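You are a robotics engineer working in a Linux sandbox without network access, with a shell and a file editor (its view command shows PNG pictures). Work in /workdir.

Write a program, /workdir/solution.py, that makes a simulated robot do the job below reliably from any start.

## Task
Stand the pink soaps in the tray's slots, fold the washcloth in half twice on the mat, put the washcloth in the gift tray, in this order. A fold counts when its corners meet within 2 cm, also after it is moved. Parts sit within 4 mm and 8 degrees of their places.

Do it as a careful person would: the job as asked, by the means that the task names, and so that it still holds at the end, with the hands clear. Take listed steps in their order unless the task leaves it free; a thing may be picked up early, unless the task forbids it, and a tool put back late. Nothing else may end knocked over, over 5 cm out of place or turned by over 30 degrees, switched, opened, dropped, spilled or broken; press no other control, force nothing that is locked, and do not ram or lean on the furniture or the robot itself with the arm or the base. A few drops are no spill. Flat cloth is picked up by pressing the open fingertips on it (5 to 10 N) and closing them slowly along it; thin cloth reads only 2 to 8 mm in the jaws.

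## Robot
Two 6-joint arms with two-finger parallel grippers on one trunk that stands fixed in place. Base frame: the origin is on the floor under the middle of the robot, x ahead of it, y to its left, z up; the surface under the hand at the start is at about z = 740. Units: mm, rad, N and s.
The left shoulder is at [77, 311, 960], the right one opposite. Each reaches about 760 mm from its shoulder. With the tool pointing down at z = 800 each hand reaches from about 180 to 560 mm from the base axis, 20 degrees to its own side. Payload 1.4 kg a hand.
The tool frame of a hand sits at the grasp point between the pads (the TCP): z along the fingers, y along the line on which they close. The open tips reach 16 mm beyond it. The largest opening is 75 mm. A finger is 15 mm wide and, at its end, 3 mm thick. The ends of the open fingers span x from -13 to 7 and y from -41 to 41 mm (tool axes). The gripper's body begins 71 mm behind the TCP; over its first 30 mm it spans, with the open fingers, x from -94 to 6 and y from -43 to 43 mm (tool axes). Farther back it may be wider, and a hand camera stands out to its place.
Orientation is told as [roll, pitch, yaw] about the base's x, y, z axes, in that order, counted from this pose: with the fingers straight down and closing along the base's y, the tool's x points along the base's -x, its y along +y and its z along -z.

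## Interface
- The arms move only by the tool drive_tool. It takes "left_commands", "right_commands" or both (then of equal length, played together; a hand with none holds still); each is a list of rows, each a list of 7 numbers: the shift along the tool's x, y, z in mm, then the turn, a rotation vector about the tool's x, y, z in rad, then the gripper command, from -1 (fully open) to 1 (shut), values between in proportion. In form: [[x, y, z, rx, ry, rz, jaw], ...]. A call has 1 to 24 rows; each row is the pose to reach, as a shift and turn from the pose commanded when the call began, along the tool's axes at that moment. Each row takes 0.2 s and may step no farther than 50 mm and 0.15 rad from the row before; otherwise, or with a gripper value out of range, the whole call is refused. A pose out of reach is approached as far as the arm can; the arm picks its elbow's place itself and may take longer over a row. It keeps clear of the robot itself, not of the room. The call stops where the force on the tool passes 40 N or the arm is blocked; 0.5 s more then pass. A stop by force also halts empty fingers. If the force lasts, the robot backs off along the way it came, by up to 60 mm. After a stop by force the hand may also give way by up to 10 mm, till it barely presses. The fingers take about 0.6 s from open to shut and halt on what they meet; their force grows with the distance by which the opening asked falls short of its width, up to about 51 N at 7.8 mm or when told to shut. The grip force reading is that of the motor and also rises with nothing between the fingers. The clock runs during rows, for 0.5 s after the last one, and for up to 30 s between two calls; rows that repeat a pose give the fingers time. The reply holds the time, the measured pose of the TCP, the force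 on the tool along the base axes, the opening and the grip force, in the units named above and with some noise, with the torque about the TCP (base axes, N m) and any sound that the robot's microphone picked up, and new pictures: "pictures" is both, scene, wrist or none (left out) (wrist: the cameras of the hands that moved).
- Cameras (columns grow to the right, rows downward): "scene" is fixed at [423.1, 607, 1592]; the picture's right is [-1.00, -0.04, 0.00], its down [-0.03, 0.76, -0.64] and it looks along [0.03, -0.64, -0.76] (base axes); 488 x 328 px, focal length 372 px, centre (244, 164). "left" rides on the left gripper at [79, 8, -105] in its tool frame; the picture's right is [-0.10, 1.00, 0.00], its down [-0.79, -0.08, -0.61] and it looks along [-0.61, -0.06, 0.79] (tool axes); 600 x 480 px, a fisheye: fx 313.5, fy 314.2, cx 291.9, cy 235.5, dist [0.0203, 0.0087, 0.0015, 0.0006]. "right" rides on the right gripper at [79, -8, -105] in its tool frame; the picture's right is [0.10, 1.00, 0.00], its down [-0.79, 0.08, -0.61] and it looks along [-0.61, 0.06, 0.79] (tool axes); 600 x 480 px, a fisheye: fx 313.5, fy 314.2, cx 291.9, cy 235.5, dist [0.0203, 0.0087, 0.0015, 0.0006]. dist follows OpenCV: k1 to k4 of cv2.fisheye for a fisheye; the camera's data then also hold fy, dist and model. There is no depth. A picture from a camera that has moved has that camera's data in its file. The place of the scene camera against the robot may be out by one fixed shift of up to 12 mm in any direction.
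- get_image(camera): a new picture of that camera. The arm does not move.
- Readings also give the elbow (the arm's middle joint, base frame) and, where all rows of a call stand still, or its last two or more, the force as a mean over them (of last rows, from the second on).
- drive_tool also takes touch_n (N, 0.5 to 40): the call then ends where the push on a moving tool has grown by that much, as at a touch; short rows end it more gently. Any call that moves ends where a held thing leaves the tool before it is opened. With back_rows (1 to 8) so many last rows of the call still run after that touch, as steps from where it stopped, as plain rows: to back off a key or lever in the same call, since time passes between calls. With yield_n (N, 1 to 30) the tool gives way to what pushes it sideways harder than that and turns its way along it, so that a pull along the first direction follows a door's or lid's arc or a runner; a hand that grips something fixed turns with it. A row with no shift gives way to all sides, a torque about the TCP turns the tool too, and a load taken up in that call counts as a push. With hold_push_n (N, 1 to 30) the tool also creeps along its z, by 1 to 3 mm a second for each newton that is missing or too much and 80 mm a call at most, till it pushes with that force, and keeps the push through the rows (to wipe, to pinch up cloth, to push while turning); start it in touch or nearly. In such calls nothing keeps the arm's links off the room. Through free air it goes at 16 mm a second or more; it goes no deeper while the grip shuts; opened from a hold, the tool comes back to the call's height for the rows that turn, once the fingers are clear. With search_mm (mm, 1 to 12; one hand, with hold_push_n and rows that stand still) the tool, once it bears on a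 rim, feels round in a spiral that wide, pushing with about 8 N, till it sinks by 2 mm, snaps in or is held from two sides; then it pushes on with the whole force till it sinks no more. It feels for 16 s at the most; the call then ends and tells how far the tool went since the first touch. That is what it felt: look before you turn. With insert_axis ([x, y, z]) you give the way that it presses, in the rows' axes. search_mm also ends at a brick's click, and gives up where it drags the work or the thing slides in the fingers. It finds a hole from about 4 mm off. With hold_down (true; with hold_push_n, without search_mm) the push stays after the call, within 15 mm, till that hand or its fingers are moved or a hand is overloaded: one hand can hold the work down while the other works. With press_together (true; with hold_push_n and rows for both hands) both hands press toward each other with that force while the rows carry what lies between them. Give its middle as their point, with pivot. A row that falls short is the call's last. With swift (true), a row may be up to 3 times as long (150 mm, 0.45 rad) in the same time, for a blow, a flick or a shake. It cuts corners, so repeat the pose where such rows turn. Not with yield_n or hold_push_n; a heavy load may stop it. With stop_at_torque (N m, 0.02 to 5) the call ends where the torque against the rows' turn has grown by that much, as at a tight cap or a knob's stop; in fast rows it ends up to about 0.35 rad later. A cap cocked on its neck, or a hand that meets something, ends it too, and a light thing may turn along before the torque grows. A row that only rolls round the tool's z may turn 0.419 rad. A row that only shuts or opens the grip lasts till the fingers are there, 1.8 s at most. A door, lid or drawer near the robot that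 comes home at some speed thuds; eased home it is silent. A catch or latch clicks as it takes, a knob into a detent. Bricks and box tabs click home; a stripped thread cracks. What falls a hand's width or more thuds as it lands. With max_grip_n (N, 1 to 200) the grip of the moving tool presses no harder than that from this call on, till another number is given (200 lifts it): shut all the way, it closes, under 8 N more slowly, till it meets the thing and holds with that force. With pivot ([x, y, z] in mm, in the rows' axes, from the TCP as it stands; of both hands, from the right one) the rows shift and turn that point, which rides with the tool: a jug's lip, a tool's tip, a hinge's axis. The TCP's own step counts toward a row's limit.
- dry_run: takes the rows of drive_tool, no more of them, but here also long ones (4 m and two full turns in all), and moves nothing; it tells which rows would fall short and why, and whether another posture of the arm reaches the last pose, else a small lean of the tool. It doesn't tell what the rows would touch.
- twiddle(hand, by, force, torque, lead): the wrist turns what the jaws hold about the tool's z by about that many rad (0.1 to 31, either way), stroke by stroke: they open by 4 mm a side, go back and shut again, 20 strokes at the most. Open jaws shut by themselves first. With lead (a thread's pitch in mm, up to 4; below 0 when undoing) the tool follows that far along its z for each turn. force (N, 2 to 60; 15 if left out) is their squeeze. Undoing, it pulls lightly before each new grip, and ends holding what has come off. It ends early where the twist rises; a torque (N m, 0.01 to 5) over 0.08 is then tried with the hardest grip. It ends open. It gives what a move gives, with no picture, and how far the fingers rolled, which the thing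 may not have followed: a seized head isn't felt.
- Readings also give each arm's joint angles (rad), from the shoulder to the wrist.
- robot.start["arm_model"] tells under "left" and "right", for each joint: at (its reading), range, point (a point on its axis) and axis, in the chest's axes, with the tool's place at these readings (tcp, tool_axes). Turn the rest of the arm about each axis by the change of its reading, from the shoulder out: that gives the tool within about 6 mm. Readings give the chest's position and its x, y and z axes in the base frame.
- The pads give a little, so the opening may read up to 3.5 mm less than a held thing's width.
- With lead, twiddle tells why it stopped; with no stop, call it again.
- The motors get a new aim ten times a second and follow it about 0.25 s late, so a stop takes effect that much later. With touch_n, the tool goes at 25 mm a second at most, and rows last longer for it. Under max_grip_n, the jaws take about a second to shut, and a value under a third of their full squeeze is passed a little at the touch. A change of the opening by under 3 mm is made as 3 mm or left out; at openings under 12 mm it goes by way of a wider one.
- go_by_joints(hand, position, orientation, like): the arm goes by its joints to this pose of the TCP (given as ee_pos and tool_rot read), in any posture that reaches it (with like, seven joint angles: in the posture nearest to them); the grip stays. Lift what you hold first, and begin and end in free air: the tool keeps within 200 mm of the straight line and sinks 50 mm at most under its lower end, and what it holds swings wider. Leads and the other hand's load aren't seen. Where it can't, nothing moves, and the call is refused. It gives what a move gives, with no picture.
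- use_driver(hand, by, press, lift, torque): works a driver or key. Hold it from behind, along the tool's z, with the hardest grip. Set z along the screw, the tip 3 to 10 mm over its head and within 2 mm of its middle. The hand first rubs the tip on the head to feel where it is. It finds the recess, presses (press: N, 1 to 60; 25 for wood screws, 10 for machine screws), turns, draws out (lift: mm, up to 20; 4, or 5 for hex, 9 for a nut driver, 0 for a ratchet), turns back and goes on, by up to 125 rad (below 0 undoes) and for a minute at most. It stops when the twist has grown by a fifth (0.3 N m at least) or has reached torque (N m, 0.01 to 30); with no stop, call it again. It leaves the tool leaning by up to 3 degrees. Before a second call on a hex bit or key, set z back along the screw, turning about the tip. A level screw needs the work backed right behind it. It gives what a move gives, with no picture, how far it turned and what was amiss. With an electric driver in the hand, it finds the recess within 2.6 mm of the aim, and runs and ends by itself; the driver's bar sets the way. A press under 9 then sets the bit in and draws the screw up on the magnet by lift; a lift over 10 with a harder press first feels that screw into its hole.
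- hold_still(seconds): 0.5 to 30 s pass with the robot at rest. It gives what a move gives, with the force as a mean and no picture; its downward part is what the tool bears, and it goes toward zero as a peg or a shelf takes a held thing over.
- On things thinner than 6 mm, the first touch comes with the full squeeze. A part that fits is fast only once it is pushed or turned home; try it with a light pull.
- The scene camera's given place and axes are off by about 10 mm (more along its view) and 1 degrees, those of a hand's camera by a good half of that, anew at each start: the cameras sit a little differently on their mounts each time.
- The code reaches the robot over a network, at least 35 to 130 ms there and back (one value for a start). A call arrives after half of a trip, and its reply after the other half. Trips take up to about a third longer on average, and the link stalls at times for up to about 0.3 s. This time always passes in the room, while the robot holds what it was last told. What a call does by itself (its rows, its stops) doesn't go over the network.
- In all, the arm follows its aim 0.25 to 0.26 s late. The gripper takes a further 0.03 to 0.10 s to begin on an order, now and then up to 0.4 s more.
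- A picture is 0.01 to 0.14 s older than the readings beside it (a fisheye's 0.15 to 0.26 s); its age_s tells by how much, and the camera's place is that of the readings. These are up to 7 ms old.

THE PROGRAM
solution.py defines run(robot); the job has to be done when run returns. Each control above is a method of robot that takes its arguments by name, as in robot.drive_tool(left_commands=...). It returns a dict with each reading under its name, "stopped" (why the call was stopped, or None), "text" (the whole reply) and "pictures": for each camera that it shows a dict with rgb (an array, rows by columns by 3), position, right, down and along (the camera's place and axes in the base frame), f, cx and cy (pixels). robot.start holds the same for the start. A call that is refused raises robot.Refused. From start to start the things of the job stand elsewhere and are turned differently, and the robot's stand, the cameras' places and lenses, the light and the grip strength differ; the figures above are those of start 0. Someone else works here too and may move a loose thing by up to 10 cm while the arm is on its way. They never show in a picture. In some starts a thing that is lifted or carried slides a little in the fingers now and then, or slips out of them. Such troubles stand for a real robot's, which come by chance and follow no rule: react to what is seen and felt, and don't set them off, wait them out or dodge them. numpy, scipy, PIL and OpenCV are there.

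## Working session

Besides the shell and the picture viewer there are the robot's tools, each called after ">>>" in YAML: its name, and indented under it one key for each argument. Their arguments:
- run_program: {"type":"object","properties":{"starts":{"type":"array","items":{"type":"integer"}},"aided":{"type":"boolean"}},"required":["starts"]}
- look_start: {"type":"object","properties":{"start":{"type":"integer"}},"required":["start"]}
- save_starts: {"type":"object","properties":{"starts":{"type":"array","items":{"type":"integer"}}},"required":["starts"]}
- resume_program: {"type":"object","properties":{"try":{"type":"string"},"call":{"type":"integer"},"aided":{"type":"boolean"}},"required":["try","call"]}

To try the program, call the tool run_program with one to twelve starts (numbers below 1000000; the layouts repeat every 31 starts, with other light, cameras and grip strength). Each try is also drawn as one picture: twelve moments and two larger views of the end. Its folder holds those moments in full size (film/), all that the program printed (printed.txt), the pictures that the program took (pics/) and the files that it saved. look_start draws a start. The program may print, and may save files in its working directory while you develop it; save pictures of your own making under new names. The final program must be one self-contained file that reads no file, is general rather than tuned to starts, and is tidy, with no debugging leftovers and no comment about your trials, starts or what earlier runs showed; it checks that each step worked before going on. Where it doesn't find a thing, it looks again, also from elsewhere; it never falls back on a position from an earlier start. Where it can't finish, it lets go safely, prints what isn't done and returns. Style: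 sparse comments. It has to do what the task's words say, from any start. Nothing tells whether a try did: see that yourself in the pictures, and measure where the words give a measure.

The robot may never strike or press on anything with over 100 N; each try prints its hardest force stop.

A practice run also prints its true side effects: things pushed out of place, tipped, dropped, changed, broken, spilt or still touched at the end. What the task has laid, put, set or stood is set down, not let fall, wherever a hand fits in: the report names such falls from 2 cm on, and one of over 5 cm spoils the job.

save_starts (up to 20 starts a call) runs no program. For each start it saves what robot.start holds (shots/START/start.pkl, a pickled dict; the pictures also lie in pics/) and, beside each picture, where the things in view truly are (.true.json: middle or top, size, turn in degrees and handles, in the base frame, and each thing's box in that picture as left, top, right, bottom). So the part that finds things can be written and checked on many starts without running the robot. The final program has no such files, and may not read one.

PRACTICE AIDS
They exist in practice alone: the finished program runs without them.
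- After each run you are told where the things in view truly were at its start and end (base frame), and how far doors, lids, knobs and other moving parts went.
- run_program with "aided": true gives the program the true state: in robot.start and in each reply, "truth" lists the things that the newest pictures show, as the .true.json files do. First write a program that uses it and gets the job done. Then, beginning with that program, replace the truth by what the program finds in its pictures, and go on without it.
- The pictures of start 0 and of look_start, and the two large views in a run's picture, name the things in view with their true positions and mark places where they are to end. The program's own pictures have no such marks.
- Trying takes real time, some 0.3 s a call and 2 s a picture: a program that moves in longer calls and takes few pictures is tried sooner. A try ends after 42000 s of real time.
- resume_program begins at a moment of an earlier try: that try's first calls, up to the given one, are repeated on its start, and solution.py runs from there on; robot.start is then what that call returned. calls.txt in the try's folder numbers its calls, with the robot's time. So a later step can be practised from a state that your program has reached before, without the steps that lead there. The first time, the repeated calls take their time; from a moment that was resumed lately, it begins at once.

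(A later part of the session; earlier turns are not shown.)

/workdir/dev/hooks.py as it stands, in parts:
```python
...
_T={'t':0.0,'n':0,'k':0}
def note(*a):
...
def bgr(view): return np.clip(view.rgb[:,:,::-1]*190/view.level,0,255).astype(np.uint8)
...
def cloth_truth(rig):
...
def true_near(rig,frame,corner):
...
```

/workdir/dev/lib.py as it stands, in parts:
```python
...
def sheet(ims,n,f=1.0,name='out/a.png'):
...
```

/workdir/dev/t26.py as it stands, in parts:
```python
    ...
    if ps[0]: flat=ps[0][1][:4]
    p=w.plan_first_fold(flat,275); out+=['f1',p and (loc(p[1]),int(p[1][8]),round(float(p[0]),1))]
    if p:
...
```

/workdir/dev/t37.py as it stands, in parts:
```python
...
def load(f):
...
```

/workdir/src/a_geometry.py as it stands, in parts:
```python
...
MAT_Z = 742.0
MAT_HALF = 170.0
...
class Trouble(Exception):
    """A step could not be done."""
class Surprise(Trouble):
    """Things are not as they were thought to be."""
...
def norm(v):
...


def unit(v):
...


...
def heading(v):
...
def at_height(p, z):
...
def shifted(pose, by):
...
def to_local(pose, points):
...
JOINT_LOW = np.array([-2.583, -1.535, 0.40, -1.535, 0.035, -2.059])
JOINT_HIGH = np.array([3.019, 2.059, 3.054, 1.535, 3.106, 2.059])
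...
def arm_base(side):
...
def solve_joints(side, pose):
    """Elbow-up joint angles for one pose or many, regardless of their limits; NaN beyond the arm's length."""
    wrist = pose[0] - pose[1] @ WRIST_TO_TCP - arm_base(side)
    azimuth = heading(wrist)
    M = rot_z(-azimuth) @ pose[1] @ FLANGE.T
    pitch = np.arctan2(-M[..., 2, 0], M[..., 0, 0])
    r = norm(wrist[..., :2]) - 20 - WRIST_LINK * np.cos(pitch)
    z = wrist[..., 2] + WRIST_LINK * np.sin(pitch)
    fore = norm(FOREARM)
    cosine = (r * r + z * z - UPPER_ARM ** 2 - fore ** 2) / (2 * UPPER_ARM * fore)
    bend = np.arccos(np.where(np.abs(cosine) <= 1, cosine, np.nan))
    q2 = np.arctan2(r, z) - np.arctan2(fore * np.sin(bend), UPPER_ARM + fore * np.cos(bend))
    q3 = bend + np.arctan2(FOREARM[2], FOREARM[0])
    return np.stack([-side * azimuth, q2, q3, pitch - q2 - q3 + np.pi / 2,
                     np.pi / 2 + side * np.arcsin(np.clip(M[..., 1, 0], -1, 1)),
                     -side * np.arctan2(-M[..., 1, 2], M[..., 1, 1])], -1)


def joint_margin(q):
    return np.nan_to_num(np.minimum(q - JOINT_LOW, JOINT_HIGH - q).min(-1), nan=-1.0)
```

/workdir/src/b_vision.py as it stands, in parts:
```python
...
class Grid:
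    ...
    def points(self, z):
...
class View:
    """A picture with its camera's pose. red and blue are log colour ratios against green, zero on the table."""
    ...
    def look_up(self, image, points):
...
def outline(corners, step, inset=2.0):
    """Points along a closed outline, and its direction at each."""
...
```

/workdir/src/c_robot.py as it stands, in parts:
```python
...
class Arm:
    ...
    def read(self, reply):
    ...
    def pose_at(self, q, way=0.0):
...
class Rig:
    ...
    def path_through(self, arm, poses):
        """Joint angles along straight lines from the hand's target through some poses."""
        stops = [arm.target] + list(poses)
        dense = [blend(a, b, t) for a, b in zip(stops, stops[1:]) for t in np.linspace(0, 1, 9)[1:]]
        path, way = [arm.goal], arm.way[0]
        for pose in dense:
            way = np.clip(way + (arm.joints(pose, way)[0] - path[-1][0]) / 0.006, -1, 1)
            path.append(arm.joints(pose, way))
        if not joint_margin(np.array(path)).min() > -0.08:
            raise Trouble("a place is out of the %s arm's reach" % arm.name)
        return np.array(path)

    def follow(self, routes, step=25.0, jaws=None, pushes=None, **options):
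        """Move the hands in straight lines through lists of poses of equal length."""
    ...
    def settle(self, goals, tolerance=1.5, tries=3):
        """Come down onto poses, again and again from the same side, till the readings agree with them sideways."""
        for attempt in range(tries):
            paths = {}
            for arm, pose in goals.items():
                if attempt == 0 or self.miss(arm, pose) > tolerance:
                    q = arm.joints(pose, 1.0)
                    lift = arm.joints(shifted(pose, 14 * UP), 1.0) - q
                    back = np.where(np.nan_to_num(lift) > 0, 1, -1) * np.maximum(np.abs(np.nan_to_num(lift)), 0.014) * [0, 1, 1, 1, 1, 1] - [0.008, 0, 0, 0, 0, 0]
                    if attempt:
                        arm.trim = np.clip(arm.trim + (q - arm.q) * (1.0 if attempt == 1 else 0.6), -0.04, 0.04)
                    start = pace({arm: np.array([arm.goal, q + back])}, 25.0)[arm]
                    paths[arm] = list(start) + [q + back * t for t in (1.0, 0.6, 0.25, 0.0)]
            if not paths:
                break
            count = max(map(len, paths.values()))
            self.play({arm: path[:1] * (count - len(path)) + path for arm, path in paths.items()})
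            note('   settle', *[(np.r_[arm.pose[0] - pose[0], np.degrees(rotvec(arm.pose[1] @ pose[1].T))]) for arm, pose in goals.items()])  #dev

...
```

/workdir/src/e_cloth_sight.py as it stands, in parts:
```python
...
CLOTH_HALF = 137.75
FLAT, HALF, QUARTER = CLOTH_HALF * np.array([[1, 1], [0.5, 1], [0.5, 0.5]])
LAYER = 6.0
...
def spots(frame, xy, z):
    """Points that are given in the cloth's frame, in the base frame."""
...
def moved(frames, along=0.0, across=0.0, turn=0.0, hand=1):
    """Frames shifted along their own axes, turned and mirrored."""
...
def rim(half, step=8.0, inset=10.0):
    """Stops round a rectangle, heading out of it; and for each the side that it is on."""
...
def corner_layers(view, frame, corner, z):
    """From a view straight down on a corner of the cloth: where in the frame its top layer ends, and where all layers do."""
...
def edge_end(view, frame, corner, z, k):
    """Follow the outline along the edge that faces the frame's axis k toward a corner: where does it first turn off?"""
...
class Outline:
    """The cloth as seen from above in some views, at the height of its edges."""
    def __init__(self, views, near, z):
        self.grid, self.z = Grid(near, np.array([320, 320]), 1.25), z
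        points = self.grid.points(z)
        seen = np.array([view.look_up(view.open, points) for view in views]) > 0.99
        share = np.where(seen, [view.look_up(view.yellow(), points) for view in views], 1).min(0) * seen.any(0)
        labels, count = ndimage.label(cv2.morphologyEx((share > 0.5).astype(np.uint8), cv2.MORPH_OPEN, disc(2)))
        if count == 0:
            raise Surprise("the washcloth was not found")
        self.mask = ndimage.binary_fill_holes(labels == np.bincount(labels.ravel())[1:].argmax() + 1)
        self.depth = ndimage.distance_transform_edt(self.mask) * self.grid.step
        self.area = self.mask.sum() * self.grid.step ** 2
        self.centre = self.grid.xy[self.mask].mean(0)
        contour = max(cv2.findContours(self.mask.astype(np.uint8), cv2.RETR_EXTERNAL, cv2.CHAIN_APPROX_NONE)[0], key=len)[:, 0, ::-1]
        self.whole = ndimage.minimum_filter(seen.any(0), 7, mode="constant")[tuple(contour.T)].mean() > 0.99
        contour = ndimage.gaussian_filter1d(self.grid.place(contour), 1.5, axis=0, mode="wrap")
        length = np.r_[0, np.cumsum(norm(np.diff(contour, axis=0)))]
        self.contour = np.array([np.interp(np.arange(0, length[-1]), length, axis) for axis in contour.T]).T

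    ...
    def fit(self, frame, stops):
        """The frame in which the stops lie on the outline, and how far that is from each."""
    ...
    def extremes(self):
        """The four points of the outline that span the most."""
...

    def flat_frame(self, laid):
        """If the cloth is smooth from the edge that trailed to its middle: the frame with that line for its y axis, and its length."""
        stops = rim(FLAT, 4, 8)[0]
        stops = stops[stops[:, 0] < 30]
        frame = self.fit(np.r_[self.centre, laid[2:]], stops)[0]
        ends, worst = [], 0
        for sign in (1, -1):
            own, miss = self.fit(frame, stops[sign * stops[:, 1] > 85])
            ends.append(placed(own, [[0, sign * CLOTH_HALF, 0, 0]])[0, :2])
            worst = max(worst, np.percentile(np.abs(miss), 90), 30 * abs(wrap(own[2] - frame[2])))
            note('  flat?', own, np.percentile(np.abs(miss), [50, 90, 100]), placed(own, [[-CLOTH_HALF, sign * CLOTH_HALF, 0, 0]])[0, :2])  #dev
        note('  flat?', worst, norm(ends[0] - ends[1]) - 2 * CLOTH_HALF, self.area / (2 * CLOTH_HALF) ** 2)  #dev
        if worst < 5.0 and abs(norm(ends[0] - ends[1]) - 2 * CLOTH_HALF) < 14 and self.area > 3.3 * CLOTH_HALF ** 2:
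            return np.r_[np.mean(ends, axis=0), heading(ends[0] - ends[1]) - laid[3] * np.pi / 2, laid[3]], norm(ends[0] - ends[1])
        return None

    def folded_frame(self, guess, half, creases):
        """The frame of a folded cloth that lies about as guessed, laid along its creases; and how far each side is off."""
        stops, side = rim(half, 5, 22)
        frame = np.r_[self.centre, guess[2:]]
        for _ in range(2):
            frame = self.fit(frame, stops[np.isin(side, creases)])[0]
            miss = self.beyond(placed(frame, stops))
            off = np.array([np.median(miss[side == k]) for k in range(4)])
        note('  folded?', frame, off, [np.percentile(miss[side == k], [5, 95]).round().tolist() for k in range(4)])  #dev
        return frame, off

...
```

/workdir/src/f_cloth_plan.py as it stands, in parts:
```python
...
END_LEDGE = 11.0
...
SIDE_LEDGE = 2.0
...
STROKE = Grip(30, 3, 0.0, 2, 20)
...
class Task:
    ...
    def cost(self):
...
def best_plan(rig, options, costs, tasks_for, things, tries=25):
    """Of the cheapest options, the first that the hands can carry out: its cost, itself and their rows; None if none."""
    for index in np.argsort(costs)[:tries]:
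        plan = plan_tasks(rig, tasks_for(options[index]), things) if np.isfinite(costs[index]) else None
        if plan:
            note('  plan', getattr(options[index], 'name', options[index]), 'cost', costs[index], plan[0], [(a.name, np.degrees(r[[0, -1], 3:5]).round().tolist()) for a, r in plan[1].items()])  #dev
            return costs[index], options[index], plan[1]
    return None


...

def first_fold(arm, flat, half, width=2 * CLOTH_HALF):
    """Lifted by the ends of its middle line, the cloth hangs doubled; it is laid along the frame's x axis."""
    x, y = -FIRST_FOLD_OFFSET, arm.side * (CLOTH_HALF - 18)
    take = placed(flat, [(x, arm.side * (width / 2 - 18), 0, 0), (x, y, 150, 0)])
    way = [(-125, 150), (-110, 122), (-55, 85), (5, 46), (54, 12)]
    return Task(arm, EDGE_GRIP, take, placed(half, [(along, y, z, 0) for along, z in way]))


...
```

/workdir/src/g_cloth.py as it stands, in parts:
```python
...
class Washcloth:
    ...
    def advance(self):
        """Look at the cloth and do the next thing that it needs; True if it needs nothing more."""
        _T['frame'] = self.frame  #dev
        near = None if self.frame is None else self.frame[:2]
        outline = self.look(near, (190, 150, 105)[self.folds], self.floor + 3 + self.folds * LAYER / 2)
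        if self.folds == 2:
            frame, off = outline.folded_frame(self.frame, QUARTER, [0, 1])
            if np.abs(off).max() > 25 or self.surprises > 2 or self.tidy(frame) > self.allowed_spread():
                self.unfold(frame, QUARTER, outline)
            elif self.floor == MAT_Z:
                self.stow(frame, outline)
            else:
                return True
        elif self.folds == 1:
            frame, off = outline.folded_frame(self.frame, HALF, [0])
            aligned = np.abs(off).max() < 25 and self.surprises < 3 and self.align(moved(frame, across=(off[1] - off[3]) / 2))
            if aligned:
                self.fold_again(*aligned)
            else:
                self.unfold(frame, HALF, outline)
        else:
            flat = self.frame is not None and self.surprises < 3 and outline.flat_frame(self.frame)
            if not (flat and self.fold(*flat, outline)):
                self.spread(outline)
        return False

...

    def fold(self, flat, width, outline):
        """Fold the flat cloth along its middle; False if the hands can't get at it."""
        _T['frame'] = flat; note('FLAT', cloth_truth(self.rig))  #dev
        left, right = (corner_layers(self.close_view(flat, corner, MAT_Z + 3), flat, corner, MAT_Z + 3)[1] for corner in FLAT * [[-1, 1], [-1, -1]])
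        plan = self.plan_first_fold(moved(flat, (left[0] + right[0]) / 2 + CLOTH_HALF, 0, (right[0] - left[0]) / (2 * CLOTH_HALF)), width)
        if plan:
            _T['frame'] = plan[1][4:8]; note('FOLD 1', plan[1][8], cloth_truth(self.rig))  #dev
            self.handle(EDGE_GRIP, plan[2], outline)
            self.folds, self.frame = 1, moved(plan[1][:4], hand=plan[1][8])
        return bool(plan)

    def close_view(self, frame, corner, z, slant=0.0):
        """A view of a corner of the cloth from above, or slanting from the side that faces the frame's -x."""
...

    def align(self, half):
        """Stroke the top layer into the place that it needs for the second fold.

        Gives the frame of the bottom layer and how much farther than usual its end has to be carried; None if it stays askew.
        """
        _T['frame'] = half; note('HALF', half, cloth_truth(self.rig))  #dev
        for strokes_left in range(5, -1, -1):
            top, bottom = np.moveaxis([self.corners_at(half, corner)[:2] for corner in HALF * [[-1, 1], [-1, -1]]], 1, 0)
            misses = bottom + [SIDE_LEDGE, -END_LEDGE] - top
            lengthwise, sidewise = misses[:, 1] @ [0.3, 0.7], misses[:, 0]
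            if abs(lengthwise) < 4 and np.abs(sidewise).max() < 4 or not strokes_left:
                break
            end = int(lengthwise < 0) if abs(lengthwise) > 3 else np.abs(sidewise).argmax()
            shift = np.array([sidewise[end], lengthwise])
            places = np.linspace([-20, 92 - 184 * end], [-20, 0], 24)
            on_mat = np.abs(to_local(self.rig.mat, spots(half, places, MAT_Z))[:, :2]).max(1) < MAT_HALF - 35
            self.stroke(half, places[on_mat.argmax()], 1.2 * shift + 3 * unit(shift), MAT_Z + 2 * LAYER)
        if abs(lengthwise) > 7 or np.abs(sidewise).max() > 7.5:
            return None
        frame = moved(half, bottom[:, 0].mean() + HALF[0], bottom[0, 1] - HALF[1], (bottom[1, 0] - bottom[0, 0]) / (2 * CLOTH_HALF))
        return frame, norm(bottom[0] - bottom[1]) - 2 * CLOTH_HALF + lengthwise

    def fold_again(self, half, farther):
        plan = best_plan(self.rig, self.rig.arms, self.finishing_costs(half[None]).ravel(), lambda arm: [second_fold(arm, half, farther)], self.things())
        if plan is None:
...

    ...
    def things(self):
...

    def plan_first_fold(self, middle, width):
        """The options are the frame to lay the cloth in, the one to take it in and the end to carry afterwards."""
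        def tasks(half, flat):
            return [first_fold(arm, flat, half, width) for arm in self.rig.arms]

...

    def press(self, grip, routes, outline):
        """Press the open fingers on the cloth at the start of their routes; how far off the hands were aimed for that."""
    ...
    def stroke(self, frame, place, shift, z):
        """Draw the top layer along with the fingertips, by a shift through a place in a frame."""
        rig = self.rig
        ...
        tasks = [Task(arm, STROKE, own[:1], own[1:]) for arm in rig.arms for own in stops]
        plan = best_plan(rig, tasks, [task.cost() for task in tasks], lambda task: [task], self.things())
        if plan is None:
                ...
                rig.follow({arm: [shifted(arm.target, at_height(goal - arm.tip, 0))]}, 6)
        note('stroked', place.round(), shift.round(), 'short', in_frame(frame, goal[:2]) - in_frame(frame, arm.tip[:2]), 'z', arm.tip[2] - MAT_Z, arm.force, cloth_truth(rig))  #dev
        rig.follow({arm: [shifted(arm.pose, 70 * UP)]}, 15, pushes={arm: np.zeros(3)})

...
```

```bash
cd /workdir; cat > dev/ed.py <<'E'
def sub(f,a,b):
    f='/workdir/src/'+f if '/' not in f else f
    s=open(f).read(); assert s.count(a)==1,(f,a,s.count(a)); open(f,'w').write(s.replace(a,b))
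def between(f,a,b,new):
    f='/workdir/src/'+f if '/' not in f else f
    s=open(f).read(); assert s.count(a)==1,(f,a,s.count(a)); i=s.index(a); j=s.index(b,i+len(a)); open(f,'w').write(s[:i]+new+s[j:])
E
python3 - <<'E'
exec(open('dev/ed.py').read())
sub('a_geometry.py','''"""Elbow-up joint angles for one pose or many, regardless of their limits; NaN beyond the arm's length."""''','''"""Elbow-up joint angles for one pose or many, regardless of their limits; the arm points at what is too far for it."""''')
sub('a_geometry.py',"bend = np.arccos(np.where(np.abs(cosine) <= 1, cosine, np.nan))","bend = np.arccos(np.clip(cosine, -1, 0.99))")
sub('a_geometry.py',"    return np.nan_to_num(np.minimum(q - JOINT_LOW, JOINT_HIGH - q).min(-1), nan=-1.0)","    return np.minimum(q - JOINT_LOW, JOINT_HIGH - q).min(-1)")
sub('c_robot.py',"""        if not joint_margin(np.array(path)).min() > -0.08:
            raise Trouble(""","""        if joint_margin(np.array(path)).min() < -0.08 or norm(arm.pose_at(path[-1])[0] - stops[-1][0]) > 20:
            raise Surprise(""")
sub('c_robot.py',"back = np.where(np.nan_to_num(lift) > 0, 1, -1) * np.maximum(np.abs(np.nan_to_num(lift)), 0.014)","back = np.where(lift > 0, 1, -1) * np.maximum(np.abs(lift), 0.014)")
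sub('e_cloth_sight.py',"seen = np.array([view.look_up(view.open, points) for view in views]) > 0.99","seen = np.array([view.look_up(ndimage.minimum_filter(view.open, 7), points) for view in views]) > 0.99")
between('e_cloth_sight.py',"    def flat_frame(self, laid):","    def folded_frame",'''    def flat_frame(self, guess):
        """The frame of a cloth that lies about as guessed; None unless it is smooth all round."""
        frame, miss = self.fit(np.r_[self.centre, guess[2:]], rim(FLAT, 4, 20)[0])
        note('  flat?', frame, np.percentile(miss, [0, 4, 50, 96, 100]))  #dev
        return frame if np.percentile(miss, 4) > -4 and np.percentile(miss, 96) < 8 else None

''')
sub('g_cloth.py',"""            flat = self.frame is not None and self.surprises < 3 and outline.flat_frame(self.frame)
            if not (flat and self.fold(*flat, outline)):""","""            flat = None if self.frame is None or self.surprises > 2 else outline.flat_frame(self.frame)
            if flat is None or not self.fold(flat, outline):""")
between('g_cloth.py',"    def fold(self, flat, width, outline):","        if plan:",'''    def fold(self, flat, outline):
        """Fold the flat cloth along its middle; False if the hands can't get at it."""
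        _T['frame'] = flat; note('FLAT', cloth_truth(self.rig))  #dev
        plan = self.plan_first_fold(flat)
''')
sub('g_cloth.py',"def plan_first_fold(self, middle, width):","def plan_first_fold(self, middle):")
sub('g_cloth.py',"first_fold(arm, flat, half, width) for","first_fold(arm, flat, half) for")
sub('f_cloth_plan.py',"def first_fold(arm, flat, half, width=2 * CLOTH_HALF):","def first_fold(arm, flat, half):")
sub('f_cloth_plan.py',"[(x, arm.side * (width / 2 - 18), 0, 0), (x, y, 150, 0)]","[(x, y, 0, 0), (x, y, 150, 0)]")
between('g_cloth.py',"    def align(self, half):","    def fold_again",'''    def layers(self, half):
        """Where in the frame of the once folded cloth the corners of its top layer are, and those of the bottom one."""
        z, tops, bottoms = MAT_Z + 1.5 * LAYER, [], []
        for corner in HALF * [[-1, 1], [-1, -1]]:
            view = self.close_view(half, corner, z)
            top, bottom = corner_layers(view, half, corner, z)
            side_ledge, end_ledge = (bottom - top) * np.sign(corner)
            if side_ledge < 2.5 and end_ledge > 5:
                bottom[0] = edge_end(view, half, corner, z - LAYER, 1)[0]
            elif side_ledge < 2.5:
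                bottom[0] = edge_end(self.close_view(half, corner, MAT_Z + 2, 1.0), half, corner, MAT_Z + 2, 0)[0]
            note('  seen', top.round(1), bottom.round(1), 'ledges %.1f %.1f' % (side_ledge, end_ledge), true_near(self.rig, half, corner))  #dev
            tops.append(top)
            bottoms.append(bottom)
        tops, bottoms = np.array(tops), np.array(bottoms)
        bottoms[:, 1] = tops[:, 1] + (bottoms - tops)[:, 1].sum()
        return tops, bottoms

    def align(self, half):
        """Stroke the top layer into the place that it needs for the second fold.

        Gives the cloth's frame and how much farther than usual its end has to be carried; None if it stays askew.
        """
        _T['frame'] = half; note('HALF', half, cloth_truth(self.rig))  #dev
        for strokes_left in range(4, -1, -1):
            top, bottom = self.layers(half)
            misses = bottom + [SIDE_LEDGE, -END_LEDGE] - top
            lengthwise, sidewise = misses[0, 1], misses[:, 0]
            if abs(lengthwise) < 3.5 and np.abs(sidewise).max() < 6 or np.abs(misses).max() > 32 or not strokes_left:
                break
            end = int(lengthwise < 0) if abs(lengthwise) > 3.5 else np.abs(sidewise).argmax()
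            shift = np.array([min(sidewise[end], 0) if abs(lengthwise) > 3.5 else sidewise[end], lengthwise])
            places = np.linspace([-20, 92 - 184 * end], [-20, 0], 24)
            on_mat = np.abs(to_local(self.rig.mat, spots(half, places, MAT_Z))[:, :2]).max(1) < MAT_HALF - 35
            self.stroke(half, places[on_mat.argmax()], 1.15 * shift + 3 * unit(shift), MAT_Z + 2 * LAYER)
        if abs(lengthwise) > 7 or np.abs(sidewise).max() > 12:
            return None
        edge = (top + bottom)[:, 0] / 2
        frame = moved(half, edge.mean() + HALF[0], bottom[0, 1] - HALF[1], (edge[1] - edge[0]) / (2 * CLOTH_HALF))
        return frame, np.clip(bottom[0, 1] - bottom[1, 1] - 2 * CLOTH_HALF + lengthwise, -10, 10)

''')
between('g_cloth.py',"        plan = best_plan(rig, tasks, [task.cost() for task in tasks]","        note('stroked'",'''        costs = [task.cost() + norm(task.start[:2] - arm_base(task.arm.side)[:2]) / 500 for task in tasks]
        plan = best_plan(rig, tasks, costs, lambda task: [task], self.things())
        if plan is None:
            raise Surprise("the folded washcloth is out of reach")
        arm, routes = plan[1].arm, plan[2]
        self.press(STROKE, routes, None)
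        along = unit(routes[arm][1, :3] - routes[arm][0, :3])
        goal = arm.tip + norm(shift) * along
        for gain in (1.0, 0.8, 0.6, 0.6):
            if (goal - arm.tip) @ along > 1.5:
                rig.follow({arm: [shifted(arm.target, gain * at_height(goal - arm.tip, 0))]}, 6)
''')
sub('dev/t26.py',"w.plan_first_fold(flat,275)","w.plan_first_fold(flat)")
E
grep -n "nan" src/*.py; cat dev/mock.py | head -60; cat dev/build.py
```

```text
src/e_cloth_sight.py:56:    found = np.full((len(points), 2), np.nan)
# python3 dev/mock.py exp/x.py [start]: runs an experiment against a kinematic dummy (pictures = those of the start) to catch crashes
exec(open('/workdir/dev/lib.py').read())
S=int(sys.argv[2]) if len(sys.argv)>2 else 0
st=pickle.load(open(f'/workdir/shots/{S}/start.pkl','rb'))
class Rb:
    start=st; rows=0
    def get_image(s,camera): return {'stopped':None,'text':'','pictures':st['pictures'],'truth':things(S)}
    def hold_still(s,**k): return {'stopped':None,'text':''}
    def drive_tool(s,**k):
        for n,v in k.items():
            if not n.endswith('commands'): continue
            v=np.array(v); d=np.diff(np.vstack([np.zeros(7),v]),axis=0); assert norm(d[:,:3]).max()<50 and norm(d[:,3:6]).max()<0.15 and len(v)<=24,(d)
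            Rb.rows+=len(v)+2.5
        return {'stopped':None,'text':'','left_gripper_force':50,'right_gripper_force':50}
_p=Rig.play
def play(s,paths,*a,**k):
    r=_p(s,paths,*a,**k)
    for arm in paths: arm.q=arm.goal; arm.width=max(arm.jaw,5)
    return r
Rig.play=play
exec(open(sys.argv[1]).read())
if '-v' not in sys.argv: note=lambda *a:None
t=time.time(); run(Rb()); print('ok',time.time()-t,'sim s',Rb.rows*0.2)
import sys,glob,re
mode=sys.argv[1] if len(sys.argv)>1 else 'dev'
parts=[open(f).read() for f in sorted(glob.glob('/workdir/src/*.py'))]
src=''.join(parts)
if mode=='final':
    src='\n'.join(l for l in src.split('\n') if not l.rstrip().endswith('#dev')).rstrip()+'\n'
else:
    src+='\n'+open('/workdir/dev/hooks.py').read()
    if mode!='dev': src+='\n'+open(mode).read()
compile(src,'solution.py','exec'); open('/workdir/solution.py','w').write(src)
import symtable,builtins
top=symtable.symtable(src,'s','exec'); known={s.get_name() for s in top.get_symbols() if s.is_assigned() or s.is_imported() or s.is_namespace()}|set(dir(builtins)); used=set()
def walk(t):
    for s in t.get_symbols():
        if s.is_global() and s.is_referenced():
            used.add(s.get_name())
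            if s.get_name() not in known: print('UNDEFINED',s.get_name(),'in',t.get_name(),t.get_lineno())
    for c in t.get_children(): walk(c)
walk(top)
attrs=set(re.findall(r'def (\w+)',src))|set(re.findall(r'\.(\w+)\b(?=[^\n(]*=)',src))|set(re.findall(r'__dict__|source',src))
for m in set(re.findall(r'\b(?:self|rig|arm|grip|outline|w)\.(\w+)',src))-attrs: print('ATTR?',m)
if mode=='final':
    for n in sorted(set(re.findall(r'def (\w+)',src))|{k for k in known if k.isupper()}):
        if len(re.findall(r'\b'+n+r'\b',src))==1 and n not in ('run','__init__'): print('UNUSED',n)
```

```bash
cd /workdir; grep -h "\] tray\|SURPR" runs/039_start2/log.txt | cut -c1-150; sed -n '/^def find_tray/,/^def [a-z_]*(/p' src/b_vision.py; python3 - <<'E'
exec(open('dev/ed.py').read())
sub('a_geometry.py',"np.clip(cosine, -1, 0.99)","np.clip(cosine, -1, 0.996)")
sub('c_robot.py',"min() < -0.08 or","min() < -0.12 or")
E
cat > dev/t48.py <<'E'
# flat test on recorded views
exec(open('/workdir/dev/lib.py').read())
for f in sum([sorted(glob.glob('/workdir/runs/'+a)) for a in sys.argv[1:]],[]):
    d=pickle.load(open(f,'rb')); views=[View(*s) for s in d[0]]
    o=Outline(views,d[1],d[2])
    if o.area<55000: continue
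    e=o.extremes(); C=np.array(d[3][0]['own_corners']); sides=norm(C[:,:2]-np.roll(C,1,0)[:,:2]); turn=heading(C[0]-C[1])
    fr,miss=o.fit(np.r_[o.centre,turn,1],rim(FLAT,4,20)[0])
    print(f[14:-10],np.percentile(miss,[0,4,50,96,100]).round(1),sides.round(),C[:,2]-742,d[3][0].get('lies_open'),'FLAT' if o.flat_frame(fr) is not None else '')
E
python3 dev/build.py dev; python3 dev/t48.py '052*/k*cloth.pkl' '051*/k*cloth.pkl' | grep -v "flat?"
```

```text
[54 95s] tray [ 489.77 -310.3   741.27  -11.54] 749 1053 []
[164 306s] tray [ 488.47 -310.11  742.49  -11.38] 258 433 [0, 1, 2, 3]
[285 528s] tray [ 488.23 -310.39  741.47  -11.56] 392 485 [0, 1, 2, 3]
def find_tray(views, before=None, filled=()):
    """The tray's fit in some views; None if it doesn't show. Filled slots hide which way round it is, so it keeps that."""
    grid = Grid(*WORK_AREA, 5)
    woods, darks, seen = [], [], []
    for view in views:
        wood, top = view.wood(), grid.points(TABLE_Z + TRAY_HEIGHT)
        covered = view.look_up(np.maximum(1 - view.lit * view.open, view.pink()), top)
        seen.append(view.look_up(np.ones_like(wood), top) * (1 - covered))
        woods.append(np.minimum(view.look_up(wood, top), view.look_up(np.maximum(wood, 1 - view.lit), grid.points(TABLE_Z + 3))))
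        shade = np.log(view.look_up(view.grey, top) + 2)
        darks.append(ramp(cv2.morphologyEx(shade, cv2.MORPH_BLACKHAT, disc(4)), 0.1, 0.4) * view.look_up(np.maximum(wood, 1 - view.lit), top))
    total = np.maximum(sum(seen), 1)
    wood = sum(s * (2 * w - 1) for s, w in zip(seen, woods)) / total
    dark = sum(s * d for s, d in zip(seen, darks)) / total

    def template(x, y):
        d = box_distance(x, y, TRAY_HALF)
        slots = np.any([box_distance(x - SLOT_X, y - slot, SLOT_HALF) < 0 for slot in SLOT_YS], axis=0)
        return share(d < 0) - 0.7 * share((d > 0) & (d < 25)), share(slots) - share((d < 0) & (x > 55) & ~slots)

    score, turn = match_shape(grid, [wood, dark], template, 200, np.arange(0, 2 * np.pi, 0.07))
    guesses = [compose(pose, (np.zeros(3), rot_z(flip))) for _, pose in peaks(grid, score, turn, TABLE_Z, 2, 80) for flip in (0, np.pi)]
    guesses = [guess for guess in guesses if not filled or guess[1][:, 0] @ before[1][:, 0] >= 0]
    model = functools.partial(tray_model, filled=filled)
    fit = max((Fit(views, model, guess, [15, 15, 3, 0.015, 0.015, 0.1], (8, 5, 4, 3, 3)) for guess in guesses), key=lambda f: f.support)
    return fit if fit.support >= max(100, 0.3 * fit.in_sight) else None


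def hull(views, masks, points, least=1.5):
052_start17/k009 [-2.2 -0.3  2.1  6.3  9. ] [265. 254. 273. 276.] [30. 14.  4.  5.] 0.99 FLAT
052_start17/k011 [-0.9  0.6  2.1  4.7  5.3] [270. 276. 275. 267.] [ 3.  7.  3. 18.] 1.0 FLAT
052_start17/k013 [-2.  -0.5  1.1  4.4  5.5] [272. 276. 273. 269.] [ 3.  7. 10. 18.] 1.0 FLAT
052_start2/k009 [-30.  -30.  -11.2   0.9   6.7] [273. 268. 161. 271.] [10.  7.  9.  3.] 0.8 
052_start2/k011 [-30.  -28.9  -0.2   3.    3.4] [268. 275. 227. 254.] [ 6.  3. 45.  6.] 0.92 
052_start2/k013 [-30.  -30.  -17.4   0.7   2.1] [231. 206. 265. 201.] [ 4. 18. 17.  3.] 0.77 
052_start29/k013 [-7.2 -0.5  1.5  3.   4. ] [273. 278. 275. 264.] [3. 4. 4. 4.] 1.0 FLAT
052_start5/k009 [-24.5  -1.5   0.5   5.4   8.5] [275. 278. 274. 265.] [3. 7. 4. 4.] 0.99 FLAT
052_start5/k011 [-9.2 -0.8  1.   5.2  6.5] [275. 269. 274. 276.] [8. 3. 3. 4.] 1.0 FLAT
052_start5/k013 [-2.7 -1.5  1.6  5.1  6.2] [273. 276. 272. 267.] [ 3.  4.  5. 11.] 0.99 FLAT
051_start1/k086 [-12.3 -11.   -3.4   4.7  12. ] [266. 271. 264. 265.] [5. 4. 3. 1.] 0.95 
051_start1/k133 [-3.4 -1.8  0.9  5.8  8. ] [258. 269. 274. 269.] [20.  3.  1. 18.] 1.0 FLAT
051_start1/k168 [-19.  -16.7  -3.1   2.5   7.5] [263. 253. 275. 274.] [1. 1. 3. 3.] 0.92 
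051_start1/k170 [-3.6 -2.7  0.9  2.6  3.6] [271. 271. 269. 271.] [3. 8. 8. 7.] 0.99 FLAT
051_start29/k040 [-30.  -28.1  -0.9   2.    4.7] [205. 262. 245. 259.] [3. 4. 3. 3.] 0.87 
051_start29/k044 [-16.9 -12.8  -1.    2.5   4.2] [259. 273. 273. 274.] [1. 6. 3. 5.] 0.97 
051_start29/k048 [-16.3   0.1   2.    5.4   5.8] [267. 278. 275. 266.] [ 5.  3.  3. 22.] 1.0 FLAT
051_start29/k086 [-10.6  -5.6   0.9   3.4   7.4] [228. 271. 274. 269.] [ 3.  3.  3. 16.] 0.96 
051_start29/k144 [-30.  -24.5  -8.3   1.5   3.4] [267. 240. 268. 236.] [ 3. 18. 12.  3.] 0.88 
051_start3/k040 [-19.5 -16.3   0.2   2.4   2.8] [257. 274. 273. 272.] [ 6.  9.  9. 11.] 0.96 
051_start5/k035 [-30.  -18.1  -0.6   6.2   8.1] [252. 275. 276. 271.] [7. 5. 3. 2.] 0.97 
051_start5/k037 [-30.  -21.6  -3.5   0.9   2.3] [243. 269. 256. 273.] [3. 7. 3. 6.] 0.92 
```

```bash
cd /workdir; cat > dev/t49.py <<'E'
exec(open('/workdir/dev/lib.py').read())
ims=[]
for f in sys.argv[1:]:
    d=pickle.load(open(glob.glob('/workdir/runs/'+f+'*cloth.pkl')[0],'rb')); views=[View(*s) for s in d[0]]
    o=Outline(views,d[1],d[2]); pts=o.grid.points(o.z)
    for v in views:
        im=np.ascontiguousarray(v.look_up(bgr(v),pts)); op=v.look_up(ndimage.minimum_filter(v.open,7),pts)>0.99
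        im[op^ndimage.binary_erosion(op)]=(0,0,255)
        cv2.polylines(im,[np.int32((o.contour-o.grid.origin)/o.grid.step)[:,::-1]],True,(255,0,0),1); ims.append(im[100:-100,100:-100])
sheet(ims,3,1.3)
E
python3 dev/t49.py 052_start5/k009 051_start29/k048; sed -n 1,75p src/b_vision.py
```

```text
# ---------------------------------------------------------------- pictures

def sample(image, pixels):
    pixels = np.asarray(pixels, np.float32)
    shape = pixels.shape[:-1]
    out = cv2.remap(image, pixels.reshape(-1, shape[-1], 2), None, cv2.INTER_LINEAR,
                    borderMode=cv2.BORDER_CONSTANT, borderValue=0)
    return out.reshape(shape + image.shape[2:])


def disc(radius):
    return cv2.getStructuringElement(cv2.MORPH_ELLIPSE, (2 * int(radius) + 1,) * 2)


def ramp(x, low, high):
    return np.clip((x - low) / (high - low), 0, 1).astype(np.float32)


def given_pose(picture):
    axes = np.array([picture["right"], picture["down"], picture["along"]], float).T
    return np.array(picture["position"], float), rot(rotvec(axes))


class Grid:
    """A level raster over the table, indexed by x and then y."""

    def __init__(self, centre, half, step):
        self.step = step
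        self.origin = np.asarray(centre[:2], float) - half
        self.shape = tuple(np.round(2 * np.broadcast_to(half, 2) / step).astype(int) + 1)
        self.xy = self.origin + step * np.moveaxis(np.indices(self.shape), 0, -1)

    def points(self, z):
        return np.dstack([self.xy, np.broadcast_to(float(z), self.shape)])

    def place(self, index):
        return self.origin + self.step * np.asarray(index, float)

    def read(self, image, points):
        index = (np.asarray(points)[..., :2] - self.origin) / self.step
        return sample(image.astype(np.float32), np.atleast_2d(index[..., ::-1])).reshape(index.shape[:-1])

    def box(self, pose, half):
        local = to_local(pose, self.points(pose[0][2]))
        return (np.abs(local[..., :2]) <= half[:2]).all(-1)


class Heap:
    """Something shapeless that covers the marked cells of a grid up to a height."""

    def __init__(self, grid, mask, top):
        self.grid, self.mask, self.top = grid, mask, top
        self.distance = ndimage.distance_transform_edt(~mask) * grid.step if mask.any() else np.full(grid.shape, 1e3)

    def gap(self, points):
        index = np.clip(np.round((points[..., :2] - self.grid.origin) / self.grid.step).astype(int), 0, np.array(self.grid.shape) - 1)
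        beside, above = self.distance[index[..., 0], index[..., 1]], points[..., 2] - self.top
        return np.where(beside > 0, np.hypot(beside, np.maximum(above, 0)), above)


class View:
    """A picture with its camera's pose. red and blue are log colour ratios against green, zero on the table."""

    def __init__(self, picture, pose, white=None, hidden=None):
        self.pose = pose
        self.focal = np.array([picture["f"], picture.get("fy", picture["f"])], float)
        self.centre = np.array([picture["cx"], picture["cy"]], float)
        self.dist = picture.get("dist")
        rgb = picture["rgb"].astype(np.float32)
        smooth = np.log(cv2.GaussianBlur(rgb, (0, 0), 0.8) + 2)
        chroma = smooth[..., [0, 2]] - smooth[..., 1:2]
        self.rgb = cv2.GaussianBlur(rgb, (0, 0), 0.5)
        self.grey = self.rgb.mean(2)
        self.level = np.percentile(self.grey, 85)
        self.white = self.table_colour(chroma) if white is None else white
```

View /workdir/out/a.png

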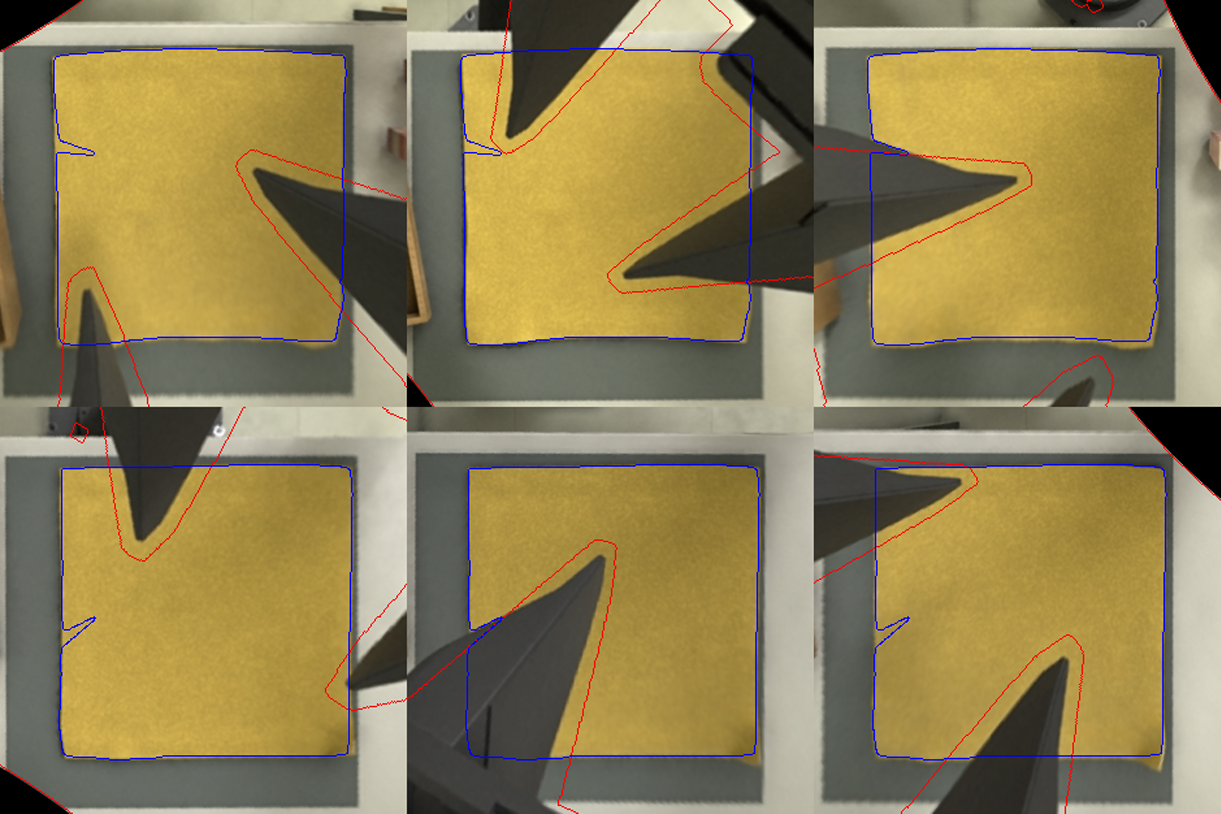

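```bash
cd /workdir; cat > dev/t50.py <<'E'
exec(open('/workdir/dev/lib.py').read())
ims=[]
for f,i in (('052_start5/k009',2),('051_start29/k048',1)):
    d=pickle.load(open(glob.glob('/workdir/runs/'+f+'*cloth.pkl')[0],'rb')); s=d[0][i]; v=View(*s); im=bgr(v).copy(); h=s[3]
    im[h^ndimage.binary_erosion(h)]=(0,0,255)
    pic=s[0]; side=-1 if pic['position'][1]<0 or True else 1
    ims.append(im)
sheet(ims,2,1.3)
E
python3 dev/t50.py; sed -n '/^def fingertips/,/^def [a-z_]*(/p' src/b_vision.py
```

```text
def fingertips(greys):
    """The pixels of the two open fingertips and the mask of the gripper, from pictures at various poses."""
    grey = np.percentile(greys, 80, axis=0).astype(np.float32)
    local = cv2.GaussianBlur(cv2.dilate(grey, disc(45)), (0, 0), 10)
    dark = cv2.morphologyEx((grey < 0.5 * np.minimum(local, np.percentile(grey, 70))).astype(np.uint8), cv2.MORPH_OPEN, disc(1))
    labels, _ = ndimage.label(dark)
    height, width = grey.shape
    gripper = labels == np.bincount(labels[-60:, width // 3:2 * width // 3].ravel())[1:].argmax() + 1
    tips = []
    for first, last in ((width // 5, width // 2), (width // 2, 4 * width // 5)):
        top = np.nonzero(gripper[:, first:last].any(1))[0][0]
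        rows, columns = np.nonzero(gripper[top:top + 4, first:last])
        tips.append([first + columns.mean(), top + rows.mean()])
    return np.array(tips), gripper
```

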